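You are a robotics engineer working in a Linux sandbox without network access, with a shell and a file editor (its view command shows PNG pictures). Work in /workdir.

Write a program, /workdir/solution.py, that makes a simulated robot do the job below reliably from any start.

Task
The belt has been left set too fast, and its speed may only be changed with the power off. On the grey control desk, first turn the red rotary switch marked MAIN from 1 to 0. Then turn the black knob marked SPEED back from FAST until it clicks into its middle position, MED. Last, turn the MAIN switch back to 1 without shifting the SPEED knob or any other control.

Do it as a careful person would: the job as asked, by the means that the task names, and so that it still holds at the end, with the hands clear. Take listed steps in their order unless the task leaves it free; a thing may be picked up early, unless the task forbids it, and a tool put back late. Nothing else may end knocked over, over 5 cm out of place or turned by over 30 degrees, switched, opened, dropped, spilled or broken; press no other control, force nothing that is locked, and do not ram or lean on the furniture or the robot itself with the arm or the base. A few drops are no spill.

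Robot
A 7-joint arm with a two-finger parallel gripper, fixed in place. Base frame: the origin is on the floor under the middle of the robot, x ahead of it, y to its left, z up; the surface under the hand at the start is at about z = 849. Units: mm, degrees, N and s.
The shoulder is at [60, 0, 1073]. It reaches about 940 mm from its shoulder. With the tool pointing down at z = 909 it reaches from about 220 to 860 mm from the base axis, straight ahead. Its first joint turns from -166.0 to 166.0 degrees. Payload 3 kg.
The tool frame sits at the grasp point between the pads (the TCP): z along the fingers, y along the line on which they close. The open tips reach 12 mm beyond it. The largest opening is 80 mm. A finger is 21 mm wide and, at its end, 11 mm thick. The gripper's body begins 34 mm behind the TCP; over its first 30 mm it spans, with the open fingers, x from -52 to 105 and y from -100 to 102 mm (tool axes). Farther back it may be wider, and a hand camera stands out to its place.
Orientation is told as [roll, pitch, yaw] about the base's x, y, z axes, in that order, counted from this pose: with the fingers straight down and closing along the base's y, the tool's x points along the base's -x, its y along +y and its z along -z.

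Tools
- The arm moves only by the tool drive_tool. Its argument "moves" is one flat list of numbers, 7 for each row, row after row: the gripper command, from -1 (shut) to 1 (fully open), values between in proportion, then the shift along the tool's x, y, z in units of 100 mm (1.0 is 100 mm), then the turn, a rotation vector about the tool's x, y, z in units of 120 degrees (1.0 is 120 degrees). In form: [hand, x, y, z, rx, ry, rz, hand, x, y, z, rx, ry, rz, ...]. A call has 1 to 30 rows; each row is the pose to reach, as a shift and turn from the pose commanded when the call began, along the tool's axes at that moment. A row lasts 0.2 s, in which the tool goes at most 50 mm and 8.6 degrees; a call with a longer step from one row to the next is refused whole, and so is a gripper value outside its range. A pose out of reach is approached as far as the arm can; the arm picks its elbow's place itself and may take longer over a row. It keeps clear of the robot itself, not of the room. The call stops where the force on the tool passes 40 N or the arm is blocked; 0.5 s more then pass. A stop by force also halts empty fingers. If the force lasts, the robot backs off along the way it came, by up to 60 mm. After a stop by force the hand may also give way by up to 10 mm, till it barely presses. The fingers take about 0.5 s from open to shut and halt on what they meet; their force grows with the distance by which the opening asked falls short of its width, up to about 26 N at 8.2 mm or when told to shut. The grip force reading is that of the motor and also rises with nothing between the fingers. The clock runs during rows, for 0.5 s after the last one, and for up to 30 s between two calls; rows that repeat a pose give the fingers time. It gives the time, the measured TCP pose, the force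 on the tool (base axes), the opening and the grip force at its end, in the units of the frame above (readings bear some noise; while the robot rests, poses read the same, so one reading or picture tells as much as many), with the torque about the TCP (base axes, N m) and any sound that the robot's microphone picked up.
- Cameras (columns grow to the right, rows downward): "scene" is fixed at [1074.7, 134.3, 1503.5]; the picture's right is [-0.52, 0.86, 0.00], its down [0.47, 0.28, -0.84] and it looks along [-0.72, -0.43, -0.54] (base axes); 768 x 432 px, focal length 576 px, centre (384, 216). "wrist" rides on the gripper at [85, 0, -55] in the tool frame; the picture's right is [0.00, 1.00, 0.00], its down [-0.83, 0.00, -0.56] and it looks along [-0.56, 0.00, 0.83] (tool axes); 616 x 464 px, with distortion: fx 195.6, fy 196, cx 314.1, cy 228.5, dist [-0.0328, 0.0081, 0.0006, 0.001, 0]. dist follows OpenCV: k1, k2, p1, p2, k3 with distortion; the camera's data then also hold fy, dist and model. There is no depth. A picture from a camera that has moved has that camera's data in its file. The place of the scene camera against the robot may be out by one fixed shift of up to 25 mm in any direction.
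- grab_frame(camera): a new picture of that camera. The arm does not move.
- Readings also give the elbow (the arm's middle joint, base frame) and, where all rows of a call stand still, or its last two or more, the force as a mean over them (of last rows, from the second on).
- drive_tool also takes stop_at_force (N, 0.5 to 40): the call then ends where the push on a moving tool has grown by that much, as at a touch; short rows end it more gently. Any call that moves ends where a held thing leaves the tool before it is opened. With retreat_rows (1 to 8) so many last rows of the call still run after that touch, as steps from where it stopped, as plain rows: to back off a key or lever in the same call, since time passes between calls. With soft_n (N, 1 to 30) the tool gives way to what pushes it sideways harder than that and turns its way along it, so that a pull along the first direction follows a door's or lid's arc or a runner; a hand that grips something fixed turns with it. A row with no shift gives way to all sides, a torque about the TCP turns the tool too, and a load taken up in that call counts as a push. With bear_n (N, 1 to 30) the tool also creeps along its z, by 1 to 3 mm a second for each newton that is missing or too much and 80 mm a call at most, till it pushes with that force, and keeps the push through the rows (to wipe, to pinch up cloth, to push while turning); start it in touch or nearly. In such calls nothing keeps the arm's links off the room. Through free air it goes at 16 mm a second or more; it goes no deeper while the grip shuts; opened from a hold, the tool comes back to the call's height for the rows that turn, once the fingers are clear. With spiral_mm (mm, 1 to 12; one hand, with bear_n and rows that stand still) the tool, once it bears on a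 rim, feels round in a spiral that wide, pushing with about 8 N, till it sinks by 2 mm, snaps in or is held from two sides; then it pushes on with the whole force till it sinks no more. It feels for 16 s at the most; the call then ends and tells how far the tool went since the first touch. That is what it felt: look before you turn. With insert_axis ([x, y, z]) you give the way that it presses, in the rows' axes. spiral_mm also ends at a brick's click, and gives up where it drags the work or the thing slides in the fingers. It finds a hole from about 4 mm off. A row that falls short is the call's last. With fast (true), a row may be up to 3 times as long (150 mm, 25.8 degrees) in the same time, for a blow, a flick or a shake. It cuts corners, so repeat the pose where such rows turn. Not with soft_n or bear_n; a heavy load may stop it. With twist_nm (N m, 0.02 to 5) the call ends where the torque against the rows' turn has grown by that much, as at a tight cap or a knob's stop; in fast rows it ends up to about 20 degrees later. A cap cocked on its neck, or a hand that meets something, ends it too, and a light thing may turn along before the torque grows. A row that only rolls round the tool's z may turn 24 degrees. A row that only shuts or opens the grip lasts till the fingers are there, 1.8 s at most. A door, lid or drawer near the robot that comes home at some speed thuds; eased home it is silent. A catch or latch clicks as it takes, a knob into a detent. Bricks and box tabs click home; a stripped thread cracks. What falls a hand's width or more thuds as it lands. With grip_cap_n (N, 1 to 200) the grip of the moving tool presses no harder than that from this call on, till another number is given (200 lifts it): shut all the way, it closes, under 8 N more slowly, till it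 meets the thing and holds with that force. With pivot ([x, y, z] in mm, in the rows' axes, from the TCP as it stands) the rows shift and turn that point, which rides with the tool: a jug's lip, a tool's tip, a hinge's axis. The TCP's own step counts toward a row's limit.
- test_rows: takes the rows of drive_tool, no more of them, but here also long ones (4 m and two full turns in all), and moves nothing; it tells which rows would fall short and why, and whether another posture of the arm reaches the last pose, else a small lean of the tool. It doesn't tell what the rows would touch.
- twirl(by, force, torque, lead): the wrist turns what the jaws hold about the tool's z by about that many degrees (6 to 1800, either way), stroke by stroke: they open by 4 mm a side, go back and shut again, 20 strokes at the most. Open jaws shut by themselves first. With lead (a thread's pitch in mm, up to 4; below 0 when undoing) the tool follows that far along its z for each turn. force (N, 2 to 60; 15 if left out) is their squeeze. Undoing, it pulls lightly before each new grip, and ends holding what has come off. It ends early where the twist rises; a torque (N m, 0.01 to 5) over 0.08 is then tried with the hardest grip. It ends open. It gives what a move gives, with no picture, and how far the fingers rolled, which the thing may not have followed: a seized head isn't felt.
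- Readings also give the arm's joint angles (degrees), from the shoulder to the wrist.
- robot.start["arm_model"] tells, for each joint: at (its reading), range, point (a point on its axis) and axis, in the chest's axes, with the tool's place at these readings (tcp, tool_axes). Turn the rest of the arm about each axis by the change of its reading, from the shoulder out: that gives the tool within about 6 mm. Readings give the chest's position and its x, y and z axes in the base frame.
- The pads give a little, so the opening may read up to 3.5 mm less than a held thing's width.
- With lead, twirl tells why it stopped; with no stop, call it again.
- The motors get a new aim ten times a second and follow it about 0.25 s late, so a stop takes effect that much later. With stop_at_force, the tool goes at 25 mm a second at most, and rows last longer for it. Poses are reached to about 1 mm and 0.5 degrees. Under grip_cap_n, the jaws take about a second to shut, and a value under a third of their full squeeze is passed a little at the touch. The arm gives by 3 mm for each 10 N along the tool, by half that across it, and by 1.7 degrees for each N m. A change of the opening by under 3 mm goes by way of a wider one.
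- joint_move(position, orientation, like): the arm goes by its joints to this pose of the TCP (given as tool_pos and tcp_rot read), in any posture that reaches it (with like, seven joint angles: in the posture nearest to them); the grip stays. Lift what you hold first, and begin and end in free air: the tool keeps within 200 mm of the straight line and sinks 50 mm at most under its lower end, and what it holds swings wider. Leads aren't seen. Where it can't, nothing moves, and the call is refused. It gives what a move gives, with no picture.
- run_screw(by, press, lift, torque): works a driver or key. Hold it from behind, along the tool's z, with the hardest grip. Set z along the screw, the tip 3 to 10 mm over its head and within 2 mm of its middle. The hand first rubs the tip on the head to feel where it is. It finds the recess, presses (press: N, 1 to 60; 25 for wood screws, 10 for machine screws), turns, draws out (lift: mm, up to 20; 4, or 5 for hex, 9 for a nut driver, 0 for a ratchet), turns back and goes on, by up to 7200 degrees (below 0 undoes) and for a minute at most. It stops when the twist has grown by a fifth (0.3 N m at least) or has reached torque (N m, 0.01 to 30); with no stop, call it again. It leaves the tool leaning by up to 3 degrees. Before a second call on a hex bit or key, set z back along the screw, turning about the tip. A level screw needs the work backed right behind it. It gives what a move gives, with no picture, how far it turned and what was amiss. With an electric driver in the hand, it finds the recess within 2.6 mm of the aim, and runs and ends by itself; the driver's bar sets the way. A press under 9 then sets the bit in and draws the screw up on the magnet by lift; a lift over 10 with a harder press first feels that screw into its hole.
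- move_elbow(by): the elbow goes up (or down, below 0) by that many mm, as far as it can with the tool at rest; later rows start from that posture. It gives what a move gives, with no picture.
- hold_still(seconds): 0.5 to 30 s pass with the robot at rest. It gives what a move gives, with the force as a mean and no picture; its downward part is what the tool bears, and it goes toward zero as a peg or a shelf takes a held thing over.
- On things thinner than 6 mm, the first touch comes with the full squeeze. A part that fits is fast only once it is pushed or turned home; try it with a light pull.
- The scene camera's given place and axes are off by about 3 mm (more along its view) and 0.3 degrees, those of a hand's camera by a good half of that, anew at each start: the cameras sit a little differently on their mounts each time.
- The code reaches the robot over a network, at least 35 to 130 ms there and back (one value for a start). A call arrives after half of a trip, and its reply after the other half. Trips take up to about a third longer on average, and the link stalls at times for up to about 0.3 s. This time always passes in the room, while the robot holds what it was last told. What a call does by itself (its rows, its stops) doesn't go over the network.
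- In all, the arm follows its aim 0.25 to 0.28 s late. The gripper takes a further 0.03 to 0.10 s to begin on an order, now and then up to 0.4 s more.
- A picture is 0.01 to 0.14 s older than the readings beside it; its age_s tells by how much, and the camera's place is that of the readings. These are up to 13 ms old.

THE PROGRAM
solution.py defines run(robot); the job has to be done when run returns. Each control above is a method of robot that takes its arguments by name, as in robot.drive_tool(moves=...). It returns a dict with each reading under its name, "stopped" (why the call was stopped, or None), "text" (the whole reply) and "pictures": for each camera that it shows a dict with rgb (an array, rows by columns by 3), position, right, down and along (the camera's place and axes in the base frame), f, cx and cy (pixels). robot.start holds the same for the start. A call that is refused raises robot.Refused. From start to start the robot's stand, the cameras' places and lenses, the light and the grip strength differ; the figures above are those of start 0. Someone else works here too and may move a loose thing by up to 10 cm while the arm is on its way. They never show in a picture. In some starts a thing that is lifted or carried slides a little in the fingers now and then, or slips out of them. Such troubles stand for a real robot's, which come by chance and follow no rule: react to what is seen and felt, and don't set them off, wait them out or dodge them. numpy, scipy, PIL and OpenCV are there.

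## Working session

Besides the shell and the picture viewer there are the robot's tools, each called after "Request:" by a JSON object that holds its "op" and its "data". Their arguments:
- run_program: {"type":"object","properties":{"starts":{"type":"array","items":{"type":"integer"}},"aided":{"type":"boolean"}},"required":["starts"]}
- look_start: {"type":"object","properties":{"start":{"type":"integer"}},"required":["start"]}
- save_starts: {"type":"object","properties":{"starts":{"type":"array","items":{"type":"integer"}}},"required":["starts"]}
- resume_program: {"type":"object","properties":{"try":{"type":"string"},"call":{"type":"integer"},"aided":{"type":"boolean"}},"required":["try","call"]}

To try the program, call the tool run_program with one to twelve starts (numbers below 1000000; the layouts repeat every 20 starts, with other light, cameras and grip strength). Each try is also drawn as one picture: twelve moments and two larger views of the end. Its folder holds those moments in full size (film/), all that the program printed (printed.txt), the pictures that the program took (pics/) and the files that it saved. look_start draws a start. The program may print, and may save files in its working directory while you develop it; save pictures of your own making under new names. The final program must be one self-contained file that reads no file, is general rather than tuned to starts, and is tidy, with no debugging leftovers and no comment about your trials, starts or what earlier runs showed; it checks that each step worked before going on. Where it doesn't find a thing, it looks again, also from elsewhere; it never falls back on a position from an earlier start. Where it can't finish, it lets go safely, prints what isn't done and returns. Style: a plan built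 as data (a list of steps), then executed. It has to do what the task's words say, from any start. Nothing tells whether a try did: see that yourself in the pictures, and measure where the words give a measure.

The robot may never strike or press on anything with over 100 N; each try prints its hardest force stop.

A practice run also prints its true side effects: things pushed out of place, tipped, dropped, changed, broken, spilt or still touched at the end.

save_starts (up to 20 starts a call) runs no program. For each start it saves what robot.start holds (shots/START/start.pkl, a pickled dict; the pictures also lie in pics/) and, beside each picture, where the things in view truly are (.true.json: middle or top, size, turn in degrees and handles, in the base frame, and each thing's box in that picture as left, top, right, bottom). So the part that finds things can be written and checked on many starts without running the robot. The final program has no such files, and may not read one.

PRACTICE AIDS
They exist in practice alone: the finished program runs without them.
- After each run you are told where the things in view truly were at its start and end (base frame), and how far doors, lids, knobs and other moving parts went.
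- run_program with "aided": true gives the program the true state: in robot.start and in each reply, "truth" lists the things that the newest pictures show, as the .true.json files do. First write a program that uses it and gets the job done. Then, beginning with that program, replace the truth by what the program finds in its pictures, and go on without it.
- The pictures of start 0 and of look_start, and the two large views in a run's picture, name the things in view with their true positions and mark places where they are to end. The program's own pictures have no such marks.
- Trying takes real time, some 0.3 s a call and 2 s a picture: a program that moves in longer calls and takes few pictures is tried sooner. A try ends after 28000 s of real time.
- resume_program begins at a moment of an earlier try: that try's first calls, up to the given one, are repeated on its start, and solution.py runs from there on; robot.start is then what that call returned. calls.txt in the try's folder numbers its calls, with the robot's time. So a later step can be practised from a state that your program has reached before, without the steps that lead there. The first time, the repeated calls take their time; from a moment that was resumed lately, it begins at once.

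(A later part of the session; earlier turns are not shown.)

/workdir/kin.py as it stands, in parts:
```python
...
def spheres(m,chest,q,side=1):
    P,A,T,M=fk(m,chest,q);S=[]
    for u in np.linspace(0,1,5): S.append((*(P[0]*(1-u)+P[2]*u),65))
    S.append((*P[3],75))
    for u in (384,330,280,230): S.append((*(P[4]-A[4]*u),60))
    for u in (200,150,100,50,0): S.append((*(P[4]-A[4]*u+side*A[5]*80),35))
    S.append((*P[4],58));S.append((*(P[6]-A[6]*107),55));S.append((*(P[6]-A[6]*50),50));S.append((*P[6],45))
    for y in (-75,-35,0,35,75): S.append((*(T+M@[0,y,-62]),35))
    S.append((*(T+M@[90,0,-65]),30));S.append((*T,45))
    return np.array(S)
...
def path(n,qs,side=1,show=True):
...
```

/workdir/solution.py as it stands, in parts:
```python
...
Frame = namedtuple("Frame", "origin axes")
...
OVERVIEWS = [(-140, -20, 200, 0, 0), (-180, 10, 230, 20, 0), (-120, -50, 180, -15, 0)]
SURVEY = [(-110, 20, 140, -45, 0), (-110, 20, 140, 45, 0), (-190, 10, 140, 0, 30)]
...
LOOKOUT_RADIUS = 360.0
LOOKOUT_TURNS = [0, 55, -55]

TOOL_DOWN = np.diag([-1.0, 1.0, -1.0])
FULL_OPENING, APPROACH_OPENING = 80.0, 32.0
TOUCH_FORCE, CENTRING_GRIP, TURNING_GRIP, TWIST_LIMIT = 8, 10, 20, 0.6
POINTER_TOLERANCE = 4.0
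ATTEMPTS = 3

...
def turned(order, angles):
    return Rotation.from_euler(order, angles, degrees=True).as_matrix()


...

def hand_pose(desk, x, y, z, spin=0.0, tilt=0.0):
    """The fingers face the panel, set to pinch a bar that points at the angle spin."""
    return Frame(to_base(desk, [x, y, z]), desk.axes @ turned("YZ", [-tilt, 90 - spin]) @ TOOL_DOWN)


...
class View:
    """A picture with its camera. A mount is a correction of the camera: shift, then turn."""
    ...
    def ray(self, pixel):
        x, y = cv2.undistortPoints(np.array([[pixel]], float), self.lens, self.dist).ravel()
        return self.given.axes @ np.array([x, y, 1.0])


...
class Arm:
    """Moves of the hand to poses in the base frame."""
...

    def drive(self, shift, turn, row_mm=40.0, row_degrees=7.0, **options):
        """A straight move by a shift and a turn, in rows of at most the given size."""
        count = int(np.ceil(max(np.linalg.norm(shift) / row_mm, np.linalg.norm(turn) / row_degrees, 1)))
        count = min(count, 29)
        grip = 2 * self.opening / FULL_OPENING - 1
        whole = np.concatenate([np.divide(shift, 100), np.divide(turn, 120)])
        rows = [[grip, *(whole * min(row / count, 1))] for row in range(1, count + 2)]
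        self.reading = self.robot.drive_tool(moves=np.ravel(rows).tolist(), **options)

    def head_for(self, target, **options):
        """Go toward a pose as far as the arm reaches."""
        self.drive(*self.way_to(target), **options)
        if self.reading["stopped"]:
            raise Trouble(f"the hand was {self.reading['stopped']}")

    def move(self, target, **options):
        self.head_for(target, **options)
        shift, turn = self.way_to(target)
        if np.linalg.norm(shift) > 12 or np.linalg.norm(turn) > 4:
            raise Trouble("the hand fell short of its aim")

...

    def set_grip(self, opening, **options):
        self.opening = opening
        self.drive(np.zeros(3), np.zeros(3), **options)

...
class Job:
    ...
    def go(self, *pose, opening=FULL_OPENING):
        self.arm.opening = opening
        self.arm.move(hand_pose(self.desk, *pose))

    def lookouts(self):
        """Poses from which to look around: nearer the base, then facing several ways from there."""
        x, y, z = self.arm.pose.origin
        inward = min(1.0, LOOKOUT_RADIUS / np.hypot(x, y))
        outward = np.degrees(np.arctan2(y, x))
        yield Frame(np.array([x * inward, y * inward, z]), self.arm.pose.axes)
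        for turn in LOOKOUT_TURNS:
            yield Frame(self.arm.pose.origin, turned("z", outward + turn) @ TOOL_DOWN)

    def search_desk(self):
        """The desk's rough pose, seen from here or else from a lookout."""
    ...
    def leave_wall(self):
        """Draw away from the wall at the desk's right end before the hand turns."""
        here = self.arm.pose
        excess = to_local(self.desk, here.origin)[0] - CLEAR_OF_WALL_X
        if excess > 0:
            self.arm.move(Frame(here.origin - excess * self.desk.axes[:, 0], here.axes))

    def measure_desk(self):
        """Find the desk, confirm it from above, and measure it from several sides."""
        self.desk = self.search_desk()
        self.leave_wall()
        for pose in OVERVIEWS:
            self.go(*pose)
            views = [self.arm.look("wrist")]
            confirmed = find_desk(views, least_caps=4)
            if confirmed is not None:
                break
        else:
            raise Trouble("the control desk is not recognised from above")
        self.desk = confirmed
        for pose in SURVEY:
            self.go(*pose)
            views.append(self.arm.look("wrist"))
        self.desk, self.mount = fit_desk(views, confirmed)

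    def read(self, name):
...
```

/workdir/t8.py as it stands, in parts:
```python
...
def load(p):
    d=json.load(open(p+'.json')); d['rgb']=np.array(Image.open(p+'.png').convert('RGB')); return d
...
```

```bash
cd /workdir && sed -i 's/side\*A\[5\]\*80),35/side*A[5]*72),25/' kin.py && cat > t9.py <<'E'
from kin import *
def st(**k):
    def f(q):
        q=q.copy()
        for key,v in k.items():
            i=int(key[1])-1
            q[i]=q[i]+v if key[0]=='d' else v
        return q
    return f
for n in (3046,3017,3397):
    path(n,[st(d1=30),st(j4=50),st(j2=0,j3=0,j5=0,j7=-20,j1=70,j4=40,j6=90),[80,-15,0,105,0,80,-10]])
    print()
for n in (3154,3030,3277):
    path(n,[st(j7=-45),[80,-15,0,105,0,80,-10]])
    path(n,[[80,-15,0,105,0,80,-10]])
    print()
E
python t9.py
```

```text
3046 [ 82 -48  45 118  32  99  92] tcp [-303  179 1247] clear [2. 8.] [-29.   8.] dev 14 sink 0 box [-411 -299 1008] [ 125  446 1512]
3046 [ 82 -48  45  50  32  99  92] tcp [-393 -157 1611] clear [22.  8.] [ 40. -20.] dev 77 sink 0 box [-469 -365 1008] [ 125  278 1780]
3046 [ 70   0   0  40   0  90 -20] tcp [ 225  452 1670] clear [183. 236.] [150.  43.] dev 142 sink 0 box [-440 -365 1008] [ 315  497 1908]
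3046 [ 80 -15   0 105   0  80 -10] tcp [ 148  497 1293] clear [163.  70.] [135.  60.] dev 43 sink 0 box [ -19 -146 1008] [ 315  564 1859]

3017 [ 76 -44  51 113  33  97  93] tcp [-333  200 1245] clear [18. 11.] [ 6. 10.] dev 15 sink 0 box [-442 -278 1008] [ 125  480 1510]
3017 [ 76 -44  51  50  33  97  93] tcp [-432 -100 1599] clear [39. 11.] [ 53. -11.] dev 66 sink 0 box [-501 -315 1008] [ 125  300 1782]
3017 [ 70   0   0  40   0  90 -20] tcp [ 225  452 1670] clear [183. 210.] [147.  39.] dev 135 sink 0 box [-481 -315 1008] [ 315  497 1905]
3017 [ 80 -15   0 105   0  80 -10] tcp [ 147  497 1293] clear [163.  69.] [135.  60.] dev 43 sink 0 box [ -19 -146 1008] [ 315  564 1858]

3397 [ 78 -53  50 126  38  93  86] tcp [-297  197 1186] clear [16. 69.] [-22.  69.] dev 14 sink 0 box [-405 -312 1008] [ 125  459 1451]
3397 [ 78 -53  50  50  38  93  86] tcp [-453 -202 1573] clear [17. 69.] [40. 20.] dev 100 sink 0 box [-526 -399 1008] [ 125  297 1736]
3397 [ 70   0   0  40   0  90 -20] tcp [ 225  453 1670] clear [183. 271.] [150.  43.] dev 164 sink 0 box [-500 -399 1008] [ 315  498 1911]
3397 [ 80 -15   0 105   0  80 -10] tcp [ 148  497 1293] clear [163.  69.] [135.  60.] dev 43 sink 0 box [ -19 -145 1008] [ 315  564 1859]

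3154 [ 46  68 129 106 -54 117 -45] tcp [-184  386 1247] clear [90. 52.] [93. 52.] dev 0 sink 0 box [-304  -65 1008] [ 328  506 1512]
3154 [ 80 -15   0 105   0  80 -10] tcp [ 148  497 1293] clear [96. 52.] [96. 57.] dev 236 sink 227 box [-354 -146  975] [ 328  623 1552]
3154 [ 80 -15   0 105   0  80 -10] tcp [ 148  497 1293] clear [90. 52.] [96. 57.] dev 236 sink 227 box [-354 -146  975] [ 328  630 1552]

3030 [ 39  50 118  95 -45 108 -45] tcp [-170  454 1272] clear [131.  67.] [131.  67.] dev 0 sink 0 box [-290  -65 1008] [ 314  574 1537]
3030 [ 80 -15   0 105   0  80 -10] tcp [ 148  497 1294] clear [131.  67.] [104.  53.] dev 190 sink 180 box [-286 -146 1008] [ 314  628 1553]
3030 [ 80 -15   0 105   0  80 -10] tcp [ 148  497 1294] clear [131.  67.] [104.  53.] dev 190 sink 180 box [-307 -146 1008] [ 314  649 1553]

3277 [ 52  78 135 108 -60 127 -45] tcp [-162  377 1250] clear [79. 56.] [81. 56.] dev 0 sink 0 box [-282  -65 1008] [ 317  497 1515]
3277 [ 80 -15   0 105   0  80 -10] tcp [ 148  497 1293] clear [104.  56.] [89. 56.] dev 249 sink 244 box [-383 -146  961] [ 317  621 1552]
3277 [ 80 -15   0 105   0  80 -10] tcp [ 148  497 1293] clear [79. 56.] [87. 56.] dev 249 sink 244 box [-383 -146  961] [ 317  625 1552]
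```

```bash
cd /workdir && python - <<'E'
import pickle,numpy as np
import final_v3 as S
s=pickle.load(open('shots/3134/start.pkl','rb')); v=S.View(s['pictures']['scene'])
for px in ((618,197),(600,180),(515,108),(767,168),(310,236),(215,238)):
    r=v.ray(px); print(px,np.round(v.given.origin-r*v.given.origin[2]/r[2]))
E
cp final_v3.py solution.py && cat >> solution.py <<'E'


def run(robot):
    job = Job(robot)
    arm = job.arm
    job.desk = job.search_desk()
    target = hand_pose(job.desk, *OVERVIEWS[0])
    def ok(route):
        rows = [[1, *(s / 100), *(t / 120)] for s, t in map(arm.way_to, route)]
        t = robot.test_rows(moves=np.ravel(rows).tolist())
        w = t.get('would fall short')
        if w is None:
            return 'OK'
        return w[4] + ('b' if 'body' in w else 'j' + w.split('joint')[1].split(' at')[0].replace(' ', '') if 'joint' in w else '?')
    def P(x, y, z, yaw):
        return Frame(np.array([x, y, z], float), turned('z', yaw) @ TOOL_DOWN)
    for z in (1250, 1350, 1450):
        for yaws in ((30, 60, 90, 90, 90, 90), (45, 90, 135, 150, 120, 90), (60, 120, 180, 200, 150, 90)):
            line = []
            for back in (-50, -130):
                for r in (-380, -450):
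                    pts = [(-320, 360, 1230), (r, 170, 1250), (-330, back, z), (-130, back, z + 50), (60, back + 50, z + 70), (120, 250, z)]
                    line.append(ok([P(*p, y) for p, y in zip(pts, yaws)] + [target]))
            print(z, yaws, *line)
E
```

```text
(618, 197) [-1422.  -990.     0.]
(600, 180) [-1425. -1163.     0.]
(515, 108) [-1383. -2137.     0.]
(767, 168) [-2358. -1075.     0.]
(310, 236) [   92. -1006.     0.]
(215, 238) [  503. -1087.     0.]
```

Request:
{"op": "run_program", "data": {"starts": [3046,3397], "aided": true}}

```text
start 3046: the program ran to its end; ended at 3 s after 38 calls; force stops 0; side effects: none; picture: runs/027_start3046/film.png
truly, at the start (base frame, mm): main switch middle [315.0, 672.0, 954.0], turned to 90.0 degrees (shut 0.0, open 90.0); belt speed dial middle [32.0, 672.0, 954.0], turned to 90.0 degrees (shut 0.0, open 90.0)
truly, at the end (base frame, mm): main switch middle [315.0, 672.0, 954.0], turned to 90.0 degrees (shut 0.0, open 90.0); belt speed dial middle [32.0, 672.0, 954.0], turned to 90.0 degrees (shut 0.0, open 90.0)
truly, parts that move: main switch turns from 0 (shut) to 90 (open) degrees: 90 at the start, 90 to 90 on the way, 90 at the end; belt speed dial turns from 0 (shut) to 90 (open) degrees: 90 at the start, 90 to 90 on the way, 90 at the end
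1250 (30, 60, 90, 90, 90, 90) OK OK OK OK
1250 (45, 90, 135, 150, 120, 90) OK OK OK OK
1250 (60, 120, 180, 200, 150, 90) 4j2,7 4j2,7 4j2,7 4j2,7
1350 (30, 60, 90, 90, 90, 90) OK OK OK OK
1350 (45, 90, 135, 150, 120, 90) OK OK OK OK
1350 (60, 120, 180, 200, 150, 90) 4b 4b 4b 4b
1450 (30, 60, 90, 90, 90, 90) OK OK OK OK
1450 (45, 90, 135, 150, 120, 90) OK OK OK OK
1450 (60, 120, 180, 200, 150, 90) 4b 4b 4b 4b

start 3397: the program ran to its end; ended at 3 s after 38 calls; force stops 0; side effects: none; picture: runs/027_start3397/film.png
truly, at the start (base frame, mm): main switch middle [315.0, 672.0, 954.0], turned to 90.0 degrees (shut 0.0, open 90.0); belt speed dial middle [32.0, 672.0, 954.0], turned to 90.0 degrees (shut 0.0, open 90.0); bench scale tare button middle [-135.0, 676.0, 914.0], slid to -0.0 (shut 0.0, open 2.0)
truly, at the end (base frame, mm): main switch middle [315.0, 672.0, 954.0], turned to 90.0 degrees (shut 0.0, open 90.0); belt speed dial middle [32.0, 672.0, 954.0], turned to 90.0 degrees (shut 0.0, open 90.0); bench scale tare button middle [-135.0, 676.0, 914.0], slid to -0.0 (shut 0.0, open 2.0)
truly, parts that move: main switch turns from 0 (shut) to 90 (open) degrees: 90 at the start, 90 to 90 on the way, 90 at the end; belt speed dial turns from 0 (shut) to 90 (open) degrees: 90 at the start, 90 to 90 on the way, 90 at the end; bench scale tare button slides from 0 (shut) to 2 (open) mm: -0 at the start, -0 to -0 on the way, -0 at the end
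1250 (30, 60, 90, 90, 90, 90) OK OK OK OK
1250 (45, 90, 135, 150, 120, 90) OK OK OK OK
1250 (60, 120, 180, 200, 150, 90) 4j2,7 4j2,7 4j2,7 4j2,7
1350 (30, 60, 90, 90, 90, 90) OK OK OK OK
1350 (45, 90, 135, 150, 120, 90) OK OK OK OK
1350 (60, 120, 180, 200, 150, 90) 4b 4b 4b 4b
1450 (30, 60, 90, 90, 90, 90) OK OK OK OK
1450 (45, 90, 135, 150, 120, 90) OK OK OK OK
1450 (60, 120, 180, 200, 150, 90) 4b 4b 4b 4b
```

```bash
cd /workdir && cp final_v3.py solution.py
```

```text
(no output)
```

```bash
cd /workdir && python - <<'E'
s=open('final_v3.py').read()
s=s.replace('''LOOKOUT_TURNS = [0, 55, -55]
''','''LOOKOUT_TURNS = [0, 55, -55]

# The way of the hand round the back of the robot's own camera mast: base x, y, z and yaw.
ROUND_THE_MAST = [(-320, 360, 1230, 30), (-400, 170, 1280, 60), (-330, -80, 1350, 90),
                  (-130, -80, 1400, 90), (60, -30, 1420, 90), (120, 250, 1350, 90)]
ELBOW_LIFT = 250.0
''')
s=s.replace('''def hand_pose(desk,''','''def upright_pose(x, y, z, yaw):
    return Frame(np.array([x, y, z], float), turned("z", yaw) @ TOOL_DOWN)


def hand_pose(desk,''')
s=s.replace('''yield Frame(self.arm.pose.origin, turned("z", outward + turn) @ TOOL_DOWN)''','''yield upright_pose(*self.arm.pose.origin, outward + turn)''')
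s=s.replace('''    def drive(self, shift, turn,''','''    def reaches(self, route):
        """Whether the arm could follow these poses from where it is."""
        rows = [[1, *(shift / 100), *(turn / 120)] for shift, turn in map(self.way_to, route)]
        return "would fall short" not in self.robot.test_rows(moves=np.ravel(rows).tolist())

    def drive(self, shift, turn,''')
s=s.replace('''    def set_grip(self,''','''    def unwind(self, target):
        """Go half-way to a pose, rolling the last joint to the middle of its range, and raise the elbow."""
        here = self.pose
        place = (here.origin + target.origin) / 2
        place[2] = max(here.origin[2], target.origin[2])
        roll = np.mean(self.robot.start["arm_model"]["range"][-1]) - self.reading["joint angles"][-1]
        self.head_for(Frame(place, here.axes @ turned("z", roll)))
        self.reading = self.robot.move_elbow(by=ELBOW_LIFT)

    def set_grip(self,''')
s=s.replace('''    def measure_desk(self):''','''    def free_arm(self):
        """Change the arm's posture where the mast or a wound-up wrist bars the way to the desk."""
        target = hand_pose(self.desk, *OVERVIEWS[0])
        if self.arm.reaches([target]):
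            return
        detour = [upright_pose(*pose) for pose in ROUND_THE_MAST]
        if self.arm.reaches(detour + [target]):
            for pose in detour:
                self.arm.move(pose)
        else:
            self.arm.unwind(target)

    def measure_desk(self):''')
s=s.replace('''        self.leave_wall()
        for pose in OVERVIEWS''','''        self.leave_wall()
        self.free_arm()
        for pose in OVERVIEWS''')
open('final_v4.py','w').write(s)
E
cat > log_tail.py <<'E'


def _show(tag, r):
    print(tag, np.round(r['tool_pos']).astype(int), np.round(r['joint angles']).astype(int), np.round(r['elbow']).astype(int), [l[-90:] for l in r['text'].splitlines() if 'reach' in l or 'elbow ' in l] or '')
_real_drive = Arm.drive
def _drive(self, *a, **k):
    _real_drive(self, *a, **k)
    _show('d', self.reading)
Arm.drive = _drive
_real_unwind = Arm.unwind
def _unwind(self, t):
    _real_unwind(self, t)
    _show('e', self.reading)
Arm.unwind = _unwind
def run(robot):
    Job(robot).measure_desk()
E
cat final_v4.py log_tail.py > solution.py
```

```text
(no output)
```

Request:
{"op": "run_program", "data": {"starts": [3046,3397,3030,3277], "aided": true}}

```text
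start 3046: the program ran to its end; ended at 25 s after 18 calls; force stops 0; side effects: none; picture: runs/028_start3046/film.png
truly, at the start (base frame, mm): main switch middle [315.0, 672.0, 954.0], turned to 90.0 degrees (shut 0.0, open 90.0); belt speed dial middle [32.0, 672.0, 954.0], turned to 90.0 degrees (shut 0.0, open 90.0)
truly, at the end (base frame, mm): main switch middle [315.0, 672.0, 954.0], turned to 90.0 degrees (shut 0.0, open 90.0); belt speed dial middle [32.0, 672.0, 954.0], turned to 90.0 degrees (shut 0.0, open 90.0); belt start button middle [103.0, 674.0, 946.0], slid to -0.0 (shut 0.0, open 5.0); belt stop button middle [174.0, 674.0, 946.0], slid to -0.0 (shut 0.0, open 5.0); to-press jog button middle [124.0, 799.0, 982.0], slid to -0.0 (shut 0.0, open 5.0); reset button middle [244.0, 674.0, 946.0], slid to -0.0 (shut 0.0, open 5.0); arm drives switch middle [38.0, 797.0, 990.0], turned to -0.0 degrees (shut 0.0, open 90.0); to-belt jog button middle [210.0, 799.0, 982.0], slid to -0.0 (shut 0.0, open 5.0); press close button middle [124.0, 924.0, 1018.0], slid to -0.0 (shut 0.0, open 5.0); emergency stop middle [386.0, 669.0, 963.0], slid to 0.0 (shut 0.0, open 10.0); mould heat switch middle [38.0, 922.0, 1026.0], turned to -0.0 degrees (shut 0.0, open 90.0); press open button middle [210.0, 924.0, 1018.0], slid to -0.0 (shut 0.0, open 5.0); bench scale middle [-195.0, 850.0, 1059.0], turned 0.0 degrees
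truly, parts that move: main switch turns from 0 (shut) to 90 (open) degrees: 90 at the start, 90 to 90 on the way, 90 at the end; belt speed dial turns from 0 (shut) to 90 (open) degrees: 90 at the start, 90 to 90 on the way, 90 at the end; belt stop button slides from 0 (shut) to 5 (open) mm: -0 at the start, -0 to -0 on the way, -0 at the end; reset button slides from 0 (shut) to 5 (open) mm: -0 at the start, -0 to -0 on the way, -0 at the end; belt start button slides from 0 (shut) to 5 (open) mm: -0 at the start, -0 to -0 on the way, -0 at the end; to-belt jog button slides from 0 (shut) to 5 (open) mm: -0 at the start, -0 to -0 on the way, -0 at the end; to-press jog button slides from 0 (shut) to 5 (open) mm: -0 at the start, -0 to -0 on the way, -0 at the end; emergency stop slides from 0 (shut) to 10 (open) mm: 0 at the start, 0 to 0 on the way, 0 at the end
d [-319  359 1231] [ 47 -34  68 101  31  92  82] [ -99  -59 1351] 
d [-400  169 1281] [ 70 -39  60  98  34 102  72] [ -65 -133 1341] 
d [-329  -77 1351] [100 -52  44  97  39 119  62] [  40 -216 1315] 
d [-133  -80 1399] [114 -64  21 104  26 135  52] [ 136 -239 1281] 
d [  63  -28 1419] [128 -69   1 104   2 145  40] [ 220 -210 1266] 
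d [ 120  246 1350] [141 -58 -24 114 -23 119  26] [ 261 -119 1306] 
d [ 184  590 1128] [144  -1 -66 115   3  50 -14] [  84   77 1389] 
d [ 207  660 1076] [121  21 -50 103  26  50 -74] [  29  174 1349] 
d [ 204  660 1076] [132  28 -64 102  37  54  10] [  -8  182 1332] 
d [ 125  651 1075] [156  35 -76 110   7  43  -2] [ -90  152 1321]

start 3397: the program ran to its end; ended at 25 s after 18 calls; force stops 0; side effects: none; picture: runs/028_start3397/film.png
truly, at the start (base frame, mm): main switch middle [315.0, 672.0, 954.0], turned to 90.0 degrees (shut 0.0, open 90.0); belt speed dial middle [32.0, 672.0, 954.0], turned to 90.0 degrees (shut 0.0, open 90.0); bench scale tare button middle [-135.0, 676.0, 914.0], slid to -0.0 (shut 0.0, open 2.0)
truly, at the end (base frame, mm): main switch middle [315.0, 672.0, 954.0], turned to 90.0 degrees (shut 0.0, open 90.0); belt speed dial middle [32.0, 672.0, 954.0], turned to 90.0 degrees (shut 0.0, open 90.0); belt start button middle [103.0, 674.0, 946.0], slid to -0.0 (shut 0.0, open 5.0); belt stop button middle [174.0, 674.0, 946.0], slid to -0.0 (shut 0.0, open 5.0); to-press jog button middle [124.0, 799.0, 982.0], slid to -0.0 (shut 0.0, open 5.0); reset button middle [244.0, 674.0, 946.0], slid to -0.0 (shut 0.0, open 5.0); arm drives switch middle [38.0, 797.0, 990.0], turned to -0.0 degrees (shut 0.0, open 90.0); to-belt jog button middle [210.0, 799.0, 982.0], slid to -0.0 (shut 0.0, open 5.0); press close button middle [124.0, 924.0, 1018.0], slid to -0.0 (shut 0.0, open 5.0); emergency stop middle [386.0, 669.0, 963.0], slid to 0.0 (shut 0.0, open 10.0); mould heat switch middle [38.0, 922.0, 1026.0], turned to -0.0 degrees (shut 0.0, open 90.0); press open button middle [210.0, 924.0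, 1018.0], slid to -0.0 (shut 0.0, open 5.0); bench scale tare button middle [-135.0, 676.0, 914.0], slid to -0.0 (shut 0.0, open 2.0); bench scale middle [-195.0, 850.0, 1059.0], turned 0.0 degrees
truly, parts that move: main switch turns from 0 (shut) to 90 (open) degrees: 90 at the start, 90 to 90 on the way, 90 at the end; belt speed dial turns from 0 (shut) to 90 (open) degrees: 90 at the start, 90 to 90 on the way, 90 at the end; bench scale tare button slides from 0 (shut) to 2 (open) mm: -0 at the start, -0 to -0 on the way, -0 at the end; belt stop button slides from 0 (shut) to 5 (open) mm: -0 at the start, -0 to -0 on the way, -0 at the end; reset button slides from 0 (shut) to 5 (open) mm: -0 at the start, -0 to -0 on the way, -0 at the end; belt start button slides from 0 (shut) to 5 (open) mm: -0 at the start, -0 to -0 on the way, -0 at the end; to-belt jog button slides from 0 (shut) to 5 (open) mm: -0 at the start, -0 to -0 on the way, -0 at the end; to-press jog button slides from 0 (shut) to 5 (open) mm: -0 at the start, -0 to -0 on the way, -0 at the end
d [-320  359 1232] [ 28 -63  60  97  57 112  66] [-205  -58 1254] 
d [-400  171 1279] [ 49 -64  53  95  56 120  56] [-159 -157 1256] 
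d [-332  -80 1347] [ 78 -69  38  94  54 135  47] [ -49 -253 1249] 
d [-129  -80 1399] [ 92 -70  18 102  30 144  33] [  42 -274 1256] 
d [  60  -30 1422] [107 -68   1 103   1 146  18] [ 138 -252 1265] 
d [ 120  252 1350] [115 -49 -17 115 -14 112   9] [ 163 -160 1336] 
d [ 187  610 1131] [126   4 -50 111   9  51 -19] [  67   98 1386] 
d [ 207  658 1081] [115  18 -42 103  21  50 -71] [  48  165 1355] 
d [ 206  657 1081] [127  23 -57 103  30  52  13] [  17  172 1347] 
d [ 126  648 1078] [154  28 -71 111  -5  43   6] [ -57  147 1340]

start 3030: the program ran to its end; ended at 21 s after 14 calls; force stops 0; side effects: none; picture: runs/028_start3030/film.png
truly, at the start (base frame, mm): main switch middle [315.0, 672.0, 954.0], turned to 90.0 degrees (shut 0.0, open 90.0); belt speed dial middle [32.0, 672.0, 954.0], turned to 90.0 degrees (shut 0.0, open 90.0); bench scale tare button middle [-135.0, 676.0, 914.0], slid to -0.0 (shut 0.0, open 2.0)
truly, at the end (base frame, mm): main switch middle [315.0, 672.0, 954.0], turned to 90.0 degrees (shut 0.0, open 90.0); belt speed dial middle [32.0, 672.0, 954.0], turned to 90.0 degrees (shut 0.0, open 90.0); belt start button middle [103.0, 674.0, 946.0], slid to -0.0 (shut 0.0, open 5.0); belt stop button middle [174.0, 674.0, 946.0], slid to -0.0 (shut 0.0, open 5.0); to-press jog button middle [124.0, 799.0, 982.0], slid to -0.0 (shut 0.0, open 5.0); reset button middle [244.0, 674.0, 946.0], slid to -0.0 (shut 0.0, open 5.0); arm drives switch middle [38.0, 797.0, 990.0], turned to -0.0 degrees (shut 0.0, open 90.0); to-belt jog button middle [210.0, 799.0, 982.0], slid to -0.0 (shut 0.0, open 5.0); press close button middle [124.0, 924.0, 1018.0], slid to -0.0 (shut 0.0, open 5.0); emergency stop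 middle [386.0, 669.0, 963.0], slid to 0.0 (shut 0.0, open 10.0); mould heat switch middle [38.0, 922.0, 1026.0], turned to -0.0 degrees (shut 0.0, open 90.0); press open button middle [210.0, 924.0, 1018.0], slid to -0.0 (shut 0.0, open 5.0); bench scale middle [-195.0, 850.0, 1059.0], turned 0.0 degrees
truly, parts that move: main switch turns from 0 (shut) to 90 (open) degrees: 90 at the start, 90 to 90 on the way, 90 at the end; belt speed dial turns from 0 (shut) to 90 (open) degrees: 90 at the start, 90 to 90 on the way, 90 at the end; bench scale tare button slides from 0 (shut) to 2 (open) mm: -0 at the start, -0 to -0 on the way, -0 at the end; belt start button slides from 0 (shut) to 5 (open) mm: -0 at the start, -0 to -0 on the way, -0 at the end; arm drives switch turns from 0 (shut) to 90 (open) degrees: -0 at the start, -0 to -0 on the way, -0 at the end; belt stop button slides from 0 (shut) to 5 (open) mm: -0 at the start, -0 to -0 on the way, -0 at the end; to-press jog button slides from 0 (shut) to 5 (open) mm: -0 at the start, -0 to -0 on the way, -0 at the end; reset button slides from 0 (shut) to 5 (open) mm: -0 at the start, -0 to -0 on the way, -0 at the end
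d [  10  527 1271] [  4  25 109  94 -24  94 -83] [ 161   86 1367] 
e [  10  527 1271] [ -7  15 113  94 -14  92 -91] [ 117   69 1388] ['out of reach, approached as far as the arm can: row 1']
d [ 191  597 1132] [-26  -4 102 113  10  51 -19] [  62   88 1387] 
d [ 204  660 1079] [-53 -24 124 102  30  52 -75] [  16  173 1344] 
d [ 204  657 1076] [-44 -32 110 102  42  56   8] [ -23  186 1326] 
d [ 126  649 1076] [-22 -38 102 110  10  44  -4] [ -99  154 1312]

start 3277: the program ran to its end; ended at 21 s after 14 calls; force stops 0; side effects: none; picture: runs/028_start3277/film.png
truly, at the start (base frame, mm): main switch middle [315.0, 672.0, 954.0], turned to 90.0 degrees (shut 0.0, open 90.0); belt speed dial middle [32.0, 672.0, 954.0], turned to 90.0 degrees (shut 0.0, open 90.0)
truly, at the end (base frame, mm): main switch middle [315.0, 672.0, 954.0], turned to 90.0 degrees (shut 0.0, open 90.0); belt speed dial middle [32.0, 672.0, 954.0], turned to 90.0 degrees (shut 0.0, open 90.0); belt start button middle [103.0, 674.0, 946.0], slid to -0.0 (shut 0.0, open 5.0); belt stop button middle [174.0, 674.0, 946.0], slid to -0.0 (shut 0.0, open 5.0); to-press jog button middle [124.0, 799.0, 982.0], slid to -0.0 (shut 0.0, open 5.0); reset button middle [244.0, 674.0, 946.0], slid to -0.0 (shut 0.0, open 5.0); arm drives switch middle [38.0, 797.0, 990.0], turned to -0.0 degrees (shut 0.0, open 90.0); to-belt jog button middle [210.0, 799.0, 982.0], slid to -0.0 (shut 0.0, open 5.0); press close button middle [124.0, 924.0, 1018.0], slid to -0.0 (shut 0.0, open 5.0); emergency stop middle [386.0, 669.0, 963.0], slid to 0.0 (shut 0.0, open 10.0); mould heat switch middle [38.0, 922.0, 1026.0], turned to -0.0 degrees (shut 0.0, open 90.0); press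 open button middle [210.0, 924.0, 1018.0], slid to -0.0 (shut 0.0, open 5.0); bench scale middle [-195.0, 850.0, 1059.0], turned 0.0 degrees
truly, parts that move: main switch turns from 0 (shut) to 90 (open) degrees: 90 at the start, 90 to 90 on the way, 90 at the end; belt speed dial turns from 0 (shut) to 90 (open) degrees: 90 at the start, 90 to 90 on the way, 90 at the end; belt start button slides from 0 (shut) to 5 (open) mm: -0 at the start, -0 to -0 on the way, -0 at the end; belt stop button slides from 0 (shut) to 5 (open) mm: -0 at the start, -0 to -0 on the way, -0 at the end; arm drives switch turns from 0 (shut) to 90 (open) degrees: -0 at the start, -0 to -0 on the way, -0 at the end; bench scale tare button slides from 0 (shut) to 2 (open) mm: -0 at the start, -0 to -0 on the way, -0 at the end; reset button slides from 0 (shut) to 5 (open) mm: -0 at the start, -0 to -0 on the way, -0 at the end; to-press jog button slides from 0 (shut) to 5 (open) mm: -0 at the start, -0 to -0 on the way, -0 at the end
d [   9  484 1250] [ 22  64 125 101 -55 115 -80] [ 280  161 1253] 
e [   8  484 1249] [ -46   16  148  107   -8   87 -116] [ 104   17 1397] ['out of reach, approached as far as the arm can: row 1']
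d [ 178  592 1130] [-52   1 130 115   3  50 -13] [  78   80 1388] 
d [ 203  660 1078] [-66 -18 139 103  21  50 -70] [  42  166 1355] 
d [ 204  656 1079] [-55 -21 126 103  27  51  16] [  22  170 1350] 
d [ 124  648 1074] [-31 -24 115 110 -12  44  11] [ -38  146 1347]
```

```bash
cd /workdir && cp final_v4.py solution.py
```

```text
(no output)
```

```bash
cd /workdir && python - <<'E'
s=open('final_v4.py').read()
s=s.replace('''        for pose in SURVEY:
            self.go(*pose)
''','''        for pose in SURVEY:
            self.arm.head_for(hand_pose(self.desk, *pose))
''')
open('final_v4.py','w').write(s)
E
cp final_v4.py solution.py; diff final_v3.py final_v4.py | grep -c '^>'
```

```text
38
```

Request:
{"op": "run_program", "data": {"starts": [3154,3030,3277,3662,3017,3506]}}

```text
start 3154: the program ran to its end; ended at 92 s after 52 calls; force stops 0; side effects: none; picture: runs/029_start3154/film.png
truly, at the start (base frame, mm): main switch middle [315.0, 672.0, 954.0], turned to 90.0 degrees (shut 0.0, open 90.0); belt speed dial middle [32.0, 672.0, 954.0], turned to 90.0 degrees (shut 0.0, open 90.0); bench scale tare button middle [-135.0, 676.0, 914.0], slid to -0.0 (shut 0.0, open 2.0)
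truly, at the end (base frame, mm): main switch middle [315.0, 672.0, 954.0], turned to 89.8 degrees (shut 0.0, open 90.0); belt speed dial middle [32.0, 672.0, 954.0], turned to 44.8 degrees (shut 0.0, open 90.0); belt stop button middle [174.0, 674.0, 946.0], slid to -0.0 (shut 0.0, open 5.0); reset button middle [244.0, 674.0, 946.0], slid to -0.0 (shut 0.0, open 5.0); belt start button middle [103.0, 674.0, 946.0], slid to -0.0 (shut 0.0, open 5.0); to-belt jog button middle [210.0, 799.0, 982.0], slid to -0.0 (shut 0.0, open 5.0); to-press jog button middle [124.0, 799.0, 982.0], slid to -0.0 (shut 0.0, open 5.0); emergency stop middle [386.0, 669.0, 963.0], slid to 0.0 (shut 0.0, open 10.0); arm drives switch middle [38.0, 797.0, 990.0], turned to -0.0 degrees (shut 0.0, open 90.0); press open button middle [210.0, 924.0, 1018.0], slid to -0.0 (shut 0.0, open 5.0); press close button middle [124.0, 924.0, 1018.0], slid to -0.0 (shut 0.0, open 5.0); mould heat switch middle [38.0, 922.0, 1026.0], turned to -0.0 degrees (shut 0.0, open 90.0); bench scale tare button middle [-135.0, 676.0, 914.0], slid to -0.0 (shut 0.0, open 2.0)
truly, parts that move: main switch turns from 0 (shut) to 90 (open) degrees: 90 at the start, -0 to 90 on the way, 89.8 at the end; belt speed dial turns from 0 (shut) to 90 (open) degrees: 90 at the start, 44.8 to 90 on the way, 44.8 at the end; bench scale tare button slides from 0 (shut) to 2 (open) mm: -0 at the start, -0 to -0 on the way, -0 at the end; belt start button slides from 0 (shut) to 5 (open) mm: -0 at the start, -0 to -0 on the way, -0 at the end; belt stop button slides from 0 (shut) to 5 (open) mm: -0 at the start, -0 to -0 on the way, -0 at the end; arm drives switch turns from 0 (shut) to 90 (open) degrees: -0 at the start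, -0 to -0 on the way, -0 at the end; to-press jog button slides from 0 (shut) to 5 (open) mm: -0 at the start, -0 to -0 on the way, -0 at the end; reset button slides from 0 (shut) to 5 (open) mm: -0 at the start, -0 to -0 on the way, -0 at the end
MAIN turned, with a click
MAIN points at 0 (-0.5 degrees)
SPEED turned, with a click
SPEED points at MED (+0.0 degrees)
MAIN turned, with a click
MAIN points at 1 (+0.0 degrees)
SPEED points at MED (+0.5 degrees)
Done: SPEED is at MED and MAIN is back at 1.

start 3030: the program ran to its end; ended at 91 s after 53 calls; force stops 0; side effects: none; picture: runs/029_start3030/film.png
truly, at the start (base frame, mm): main switch middle [315.0, 672.0, 954.0], turned to 90.0 degrees (shut 0.0, open 90.0); belt speed dial middle [32.0, 672.0, 954.0], turned to 90.0 degrees (shut 0.0, open 90.0); bench scale tare button middle [-135.0, 676.0, 914.0], slid to -0.0 (shut 0.0, open 2.0)
truly, at the end (base frame, mm): main switch middle [315.0, 672.0, 954.0], turned to 89.4 degrees (shut 0.0, open 90.0); belt speed dial middle [32.0, 672.0, 954.0], turned to 44.9 degrees (shut 0.0, open 90.0); belt stop button middle [174.0, 674.0, 946.0], slid to -0.0 (shut 0.0, open 5.0); reset button middle [244.0, 674.0, 946.0], slid to -0.0 (shut 0.0, open 5.0); belt start button middle [103.0, 674.0, 946.0], slid to -0.0 (shut 0.0, open 5.0); to-belt jog button middle [210.0, 799.0, 982.0], slid to -0.0 (shut 0.0, open 5.0); to-press jog button middle [124.0, 799.0, 982.0], slid to -0.0 (shut 0.0, open 5.0); arm drives switch middle [38.0, 797.0, 990.0], turned to -0.0 degrees (shut 0.0, open 90.0); emergency stop middle [386.0, 669.0, 963.0], slid to 0.0 (shut 0.0, open 10.0); press open button middle [210.0, 924.0, 1018.0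], slid to -0.0 (shut 0.0, open 5.0); press close button middle [124.0, 924.0, 1018.0], slid to -0.0 (shut 0.0, open 5.0); mould heat switch middle [38.0, 922.0, 1026.0], turned to -0.0 degrees (shut 0.0, open 90.0); bench scale tare button middle [-135.0, 676.0, 914.0], slid to -0.0 (shut 0.0, open 2.0)
truly, parts that move: main switch turns from 0 (shut) to 90 (open) degrees: 90 at the start, -0 to 90 on the way, 89.4 at the end; belt speed dial turns from 0 (shut) to 90 (open) degrees: 90 at the start, 44.9 to 90 on the way, 44.9 at the end; bench scale tare button slides from 0 (shut) to 2 (open) mm: -0 at the start, -0 to -0 on the way, -0 at the end; belt start button slides from 0 (shut) to 5 (open) mm: -0 at the start, -0 to -0 on the way, -0 at the end; arm drives switch turns from 0 (shut) to 90 (open) degrees: -0 at the start, -0 to -0 on the way, -0 at the end; belt stop button slides from 0 (shut) to 5 (open) mm: -0 at the start, -0 to -0 on the way, -0 at the end; to-press jog button slides from 0 (shut) to 5 (open) mm: -0 at the start, -0 to -0 on the way, -0 at the end; reset button slides from 0 (shut) to 5 (open) mm: -0 at the start, -0 to -0 on the way, -0 at the end
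MAIN turned, with a click
MAIN points at 0 (-0.5 degrees)
SPEED turned, with a click
SPEED points at MED (+0.0 degrees)
MAIN turned, with a click
MAIN points at 1 (-0.5 degrees)
SPEED points at MED (-0.5 degrees)
Done: SPEED is at MED and MAIN is back at 1.

start 3277: the program ran to its end; ended at 93 s after 54 calls; force stops 0; side effects: none; picture: runs/029_start3277/film.png
truly, at the start (base frame, mm): main switch middle [315.0, 672.0, 954.0], turned to 90.0 degrees (shut 0.0, open 90.0); belt speed dial middle [32.0, 672.0, 954.0], turned to 90.0 degrees (shut 0.0, open 90.0)
truly, at the end (base frame, mm): main switch middle [315.0, 672.0, 954.0], turned to 89.2 degrees (shut 0.0, open 90.0); belt speed dial middle [32.0, 672.0, 954.0], turned to 44.8 degrees (shut 0.0, open 90.0); belt stop button middle [174.0, 674.0, 946.0], slid to -0.0 (shut 0.0, open 5.0); belt start button middle [103.0, 674.0, 946.0], slid to -0.0 (shut 0.0, open 5.0); reset button middle [244.0, 674.0, 946.0], slid to -0.0 (shut 0.0, open 5.0); to-belt jog button middle [210.0, 799.0, 982.0], slid to -0.0 (shut 0.0, open 5.0); to-press jog button middle [124.0, 799.0, 982.0], slid to -0.0 (shut 0.0, open 5.0); arm drives switch middle [38.0, 797.0, 990.0], turned to -0.0 degrees (shut 0.0, open 90.0); emergency stop middle [386.0, 669.0, 963.0], slid to 0.0 (shut 0.0, open 10.0); press open button middle [210.0, 924.0, 1018.0], slid to -0.0 (shut 0.0, open 5.0); press close button middle [124.0, 924.0, 1018.0], slid to -0.0 (shut 0.0, open 5.0); mould heat switch middle [38.0, 922.0, 1026.0], turned to -0.0 degrees (shut 0.0, open 90.0); bench scale tare button middle [-135.0, 676.0, 914.0], slid to -0.0 (shut 0.0, open 2.0)
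truly, parts that move: main switch turns from 0 (shut) to 90 (open) degrees: 90 at the start, 0 to 90 on the way, 89.2 at the end; belt speed dial turns from 0 (shut) to 90 (open) degrees: 90 at the start, 44.8 to 90 on the way, 44.8 at the end; belt start button slides from 0 (shut) to 5 (open) mm: -0 at the start, -0 to -0 on the way, -0 at the end; belt stop button slides from 0 (shut) to 5 (open) mm: -0 at the start, -0 to -0 on the way, -0 at the end; arm drives switch turns from 0 (shut) to 90 (open) degrees: -0 at the start, -0 to -0 on the way, -0 at the end; bench scale tare button slides from 0 (shut) to 2 (open) mm: -0 at the start, -0 to -0 on the way, -0 at the end; reset button slides from 0 (shut) to 5 (open) mm: -0 at the start, -0 to -0 on the way, -0 at the end; to-press jog button slides from 0 (shut) to 5 (open) mm: -0 at the start, -0 to -0 on the way, -0 at the end
MAIN turned, with a click
MAIN points at 0 (-0.5 degrees)
SPEED turned, with a click
SPEED points at MED (-1.0 degrees)
MAIN turned, with a click
MAIN points at 1 (-0.5 degrees)
SPEED points at MED (-1.0 degrees)
Done: SPEED is at MED and MAIN is back at 1.

start 3662: the program ran to its end; ended at 92 s after 54 calls; force stops 0; side effects: none; picture: runs/029_start3662/film.png
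truly, at the start (base frame, mm): main switch middle [315.0, 672.0, 954.0], turned to 90.0 degrees (shut 0.0, open 90.0); belt speed dial middle [32.0, 672.0, 954.0], turned to 90.0 degrees (shut 0.0, open 90.0); bench scale tare button middle [-135.0, 676.0, 914.0], slid to -0.0 (shut 0.0, open 2.0)
truly, at the end (base frame, mm): main switch middle [315.0, 672.0, 954.0], turned to 89.8 degrees (shut 0.0, open 90.0); belt speed dial middle [32.0, 672.0, 954.0], turned to 44.9 degrees (shut 0.0, open 90.0); belt stop button middle [174.0, 674.0, 946.0], slid to -0.0 (shut 0.0, open 5.0); reset button middle [244.0, 674.0, 946.0], slid to -0.0 (shut 0.0, open 5.0); belt start button middle [103.0, 674.0, 946.0], slid to -0.0 (shut 0.0, open 5.0); to-belt jog button middle [210.0, 799.0, 982.0], slid to -0.0 (shut 0.0, open 5.0); to-press jog button middle [124.0, 799.0, 982.0], slid to -0.0 (shut 0.0, open 5.0); arm drives switch middle [38.0, 797.0, 990.0], turned to -0.0 degrees (shut 0.0, open 90.0); emergency stop middle [386.0, 669.0, 963.0], slid to 0.0 (shut 0.0, open 10.0); press open button middle [210.0, 924.0, 1018.0], slid to -0.0 (shut 0.0, open 5.0); press close button middle [124.0, 924.0, 1018.0], slid to -0.0 (shut 0.0, open 5.0); mould heat switch middle [38.0, 922.0, 1026.0], turned to -0.0 degrees (shut 0.0, open 90.0); bench scale tare button middle [-135.0, 676.0, 914.0], slid to -0.0 (shut 0.0, open 2.0)
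truly, parts that move: main switch turns from 0 (shut) to 90 (open) degrees: 90 at the start, -0 to 90 on the way, 89.8 at the end; belt speed dial turns from 0 (shut) to 90 (open) degrees: 90 at the start, 44.9 to 90 on the way, 44.9 at the end; bench scale tare button slides from 0 (shut) to 2 (open) mm: -0 at the start, -0 to -0 on the way, -0 at the end; belt start button slides from 0 (shut) to 5 (open) mm: -0 at the start, -0 to -0 on the way, -0 at the end; arm drives switch turns from 0 (shut) to 90 (open) degrees: -0 at the start, -0 to -0 on the way, -0 at the end; belt stop button slides from 0 (shut) to 5 (open) mm: -0 at the start, -0 to -0 on the way, -0 at the end; to-press jog button slides from 0 (shut) to 5 (open) mm: -0 at the start, -0 to -0 on the way, -0 at the end; reset button slides from 0 (shut) to 5 (open) mm: -0 at the start, -0 to -0 on the way, -0 at the end
MAIN turned, with a click
MAIN points at 0 (-1.0 degrees)
SPEED turned, with a click
SPEED points at MED (+0.0 degrees)
MAIN turned, with a click
MAIN points at 1 (+0.0 degrees)
SPEED points at MED (+0.0 degrees)
Done: SPEED is at MED and MAIN is back at 1.

start 3017: the program ran to its end; ended at 97 s after 56 calls; force stops 0; side effects: none; picture: runs/029_start3017/film.png
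truly, at the start (base frame, mm): main switch middle [315.0, 672.0, 954.0], turned to 90.0 degrees (shut 0.0, open 90.0); belt speed dial middle [32.0, 672.0, 954.0], turned to 90.0 degrees (shut 0.0, open 90.0)
truly, at the end (base frame, mm): main switch middle [315.0, 672.0, 954.0], turned to 89.5 degrees (shut 0.0, open 90.0); belt speed dial middle [32.0, 672.0, 954.0], turned to 45.1 degrees (shut 0.0, open 90.0); belt stop button middle [174.0, 674.0, 946.0], slid to -0.0 (shut 0.0, open 5.0); reset button middle [244.0, 674.0, 946.0], slid to -0.0 (shut 0.0, open 5.0); belt start button middle [103.0, 674.0, 946.0], slid to -0.0 (shut 0.0, open 5.0); to-belt jog button middle [210.0, 799.0, 982.0], slid to -0.0 (shut 0.0, open 5.0); to-press jog button middle [124.0, 799.0, 982.0], slid to -0.0 (shut 0.0, open 5.0); arm drives switch middle [38.0, 797.0, 990.0], turned to -0.0 degrees (shut 0.0, open 90.0); emergency stop middle [386.0, 669.0, 963.0], slid to 0.0 (shut 0.0, open 10.0); press open button middle [210.0, 924.0, 1018.0], slid to -0.0 (shut 0.0, open 5.0); press close button middle [124.0, 924.0, 1018.0], slid to -0.0 (shut 0.0, open 5.0); mould heat switch middle [38.0, 922.0, 1026.0], turned to -0.0 degrees (shut 0.0, open 90.0); bench scale tare button middle [-135.0, 676.0, 914.0], slid to -0.0 (shut 0.0, open 2.0)
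truly, parts that move: main switch turns from 0 (shut) to 90 (open) degrees: 90 at the start, -0 to 90 on the way, 89.5 at the end; belt speed dial turns from 0 (shut) to 90 (open) degrees: 90 at the start, 45.1 to 90 on the way, 45.1 at the end; belt stop button slides from 0 (shut) to 5 (open) mm: -0 at the start, -0 to -0 on the way, -0 at the end; belt start button slides from 0 (shut) to 5 (open) mm: -0 at the start, -0 to -0 on the way, -0 at the end; reset button slides from 0 (shut) to 5 (open) mm: -0 at the start, -0 to -0 on the way, -0 at the end; to-press jog button slides from 0 (shut) to 5 (open) mm: -0 at the start, -0 to -0 on the way, -0 at the end; to-belt jog button slides from 0 (shut) to 5 (open) mm: -0 at the start, -0 to -0 on the way, -0 at the end; arm drives switch turns from 0 (shut) to 90 (open) degrees: -0 at the start, -0 to -0 on the way, -0 at the end
MAIN turned, with a click
MAIN points at 0 (-1.0 degrees)
SPEED turned, with a click
SPEED points at MED (-0.5 degrees)
MAIN turned, with a click
MAIN points at 1 (-0.5 degrees)
SPEED points at MED (-1.0 degrees)
Done: SPEED is at MED and MAIN is back at 1.

start 3506: the program ran to its end; ended at 101 s after 56 calls; force stops 0; side effects: none; picture: runs/029_start3506/film.png
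truly, at the start (base frame, mm): main switch middle [315.0, 672.0, 954.0], turned to 90.0 degrees (shut 0.0, open 90.0); belt speed dial middle [32.0, 672.0, 954.0], turned to 90.0 degrees (shut 0.0, open 90.0); bench scale tare button middle [-135.0, 676.0, 914.0], slid to -0.0 (shut 0.0, open 2.0)
truly, at the end (base frame, mm): main switch middle [315.0, 672.0, 954.0], turned to 89.2 degrees (shut 0.0, open 90.0); belt speed dial middle [32.0, 672.0, 954.0], turned to 45.0 degrees (shut 0.0, open 90.0); belt stop button middle [174.0, 674.0, 946.0], slid to -0.0 (shut 0.0, open 5.0); reset button middle [244.0, 674.0, 946.0], slid to -0.0 (shut 0.0, open 5.0); belt start button middle [103.0, 674.0, 946.0], slid to -0.0 (shut 0.0, open 5.0); to-belt jog button middle [210.0, 799.0, 982.0], slid to -0.0 (shut 0.0, open 5.0); to-press jog button middle [124.0, 799.0, 982.0], slid to -0.0 (shut 0.0, open 5.0); emergency stop middle [386.0, 669.0, 963.0], slid to 0.0 (shut 0.0, open 10.0); arm drives switch middle [38.0, 797.0, 990.0], turned to -0.0 degrees (shut 0.0, open 90.0); press open button middle [210.0, 924.0, 1018.0], slid to -0.0 (shut 0.0, open 5.0); press close button middle [124.0, 924.0, 1018.0], slid to -0.0 (shut 0.0, open 5.0); mould heat switch middle [38.0, 922.0, 1026.0], turned to -0.0 degrees (shut 0.0, open 90.0); bench scale tare button middle [-135.0, 676.0, 914.0], slid to -0.0 (shut 0.0, open 2.0)
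truly, parts that move: main switch turns from 0 (shut) to 90 (open) degrees: 90 at the start, -0 to 90 on the way, 89.2 at the end; belt speed dial turns from 0 (shut) to 90 (open) degrees: 90 at the start, 44.9 to 90 on the way, 45 at the end; bench scale tare button slides from 0 (shut) to 2 (open) mm: -0 at the start, -0 to -0 on the way, -0 at the end; fuse box latch turns from 0 (shut) to 90 (open) degrees: 0 at the start, 0 to 0 on the way, 0 at the end; belt stop button slides from 0 (shut) to 5 (open) mm: -0 at the start, -0 to -0 on the way, -0 at the end; belt start button slides from 0 (shut) to 5 (open) mm: -0 at the start, -0 to -0 on the way, -0 at the end; reset button slides from 0 (shut) to 5 (open) mm: -0 at the start, -0 to -0 on the way, -0 at the end; to-press jog button slides from 0 (shut) to 5 (open) mm: -0 at the start, -0 to -0 on the way, -0 at the end
MAIN turned, with a click
MAIN points at 0 (+0.0 degrees)
SPEED turned, with a click
SPEED points at MED (+0.0 degrees)
MAIN turned, with a click
MAIN points at 1 (-1.0 degrees)
SPEED points at MED (+0.0 degrees)
Done: SPEED is at MED and MAIN is back at 1.
```

View /workdir/runs/029_start3506/film.png

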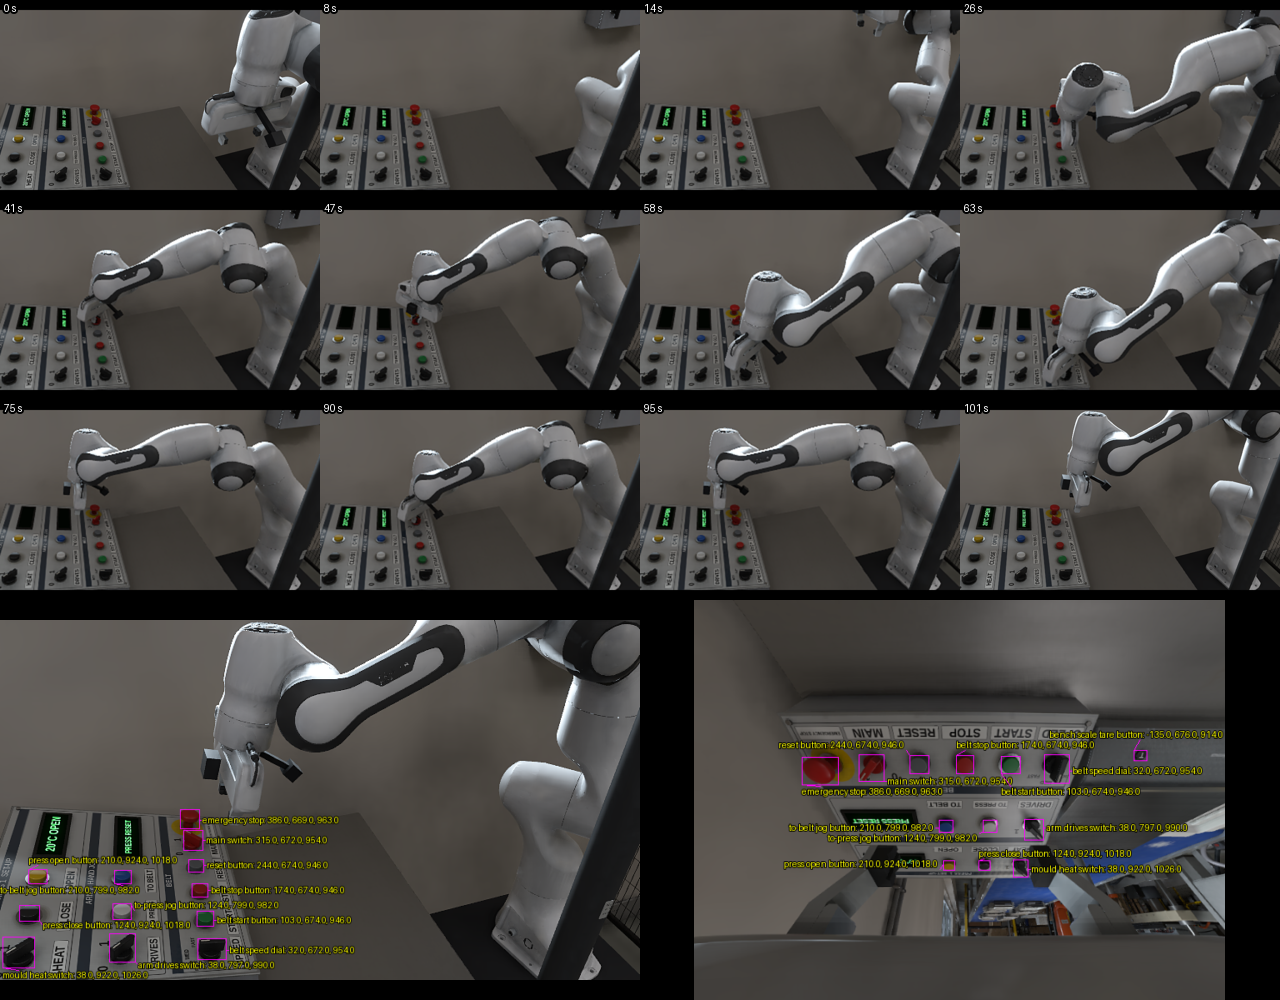

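```bash
cd /workdir && cp final_v4.py solution.py && cat >> solution.py <<'E'


_real_reaches = Arm.reaches
def _reaches(self, route):
    r = _real_reaches(self, route)
    print('route of', len(route), r)
    return r
Arm.reaches = _reaches
def run(robot):
    job = Job(robot)
    job.desk = job.search_desk()
    job.leave_wall()
    job.free_arm()
    job.go(*OVERVIEWS[0])
    print('arrived', np.round(job.arm.reading['joint angles']))
E
```

```text
(no output)
```

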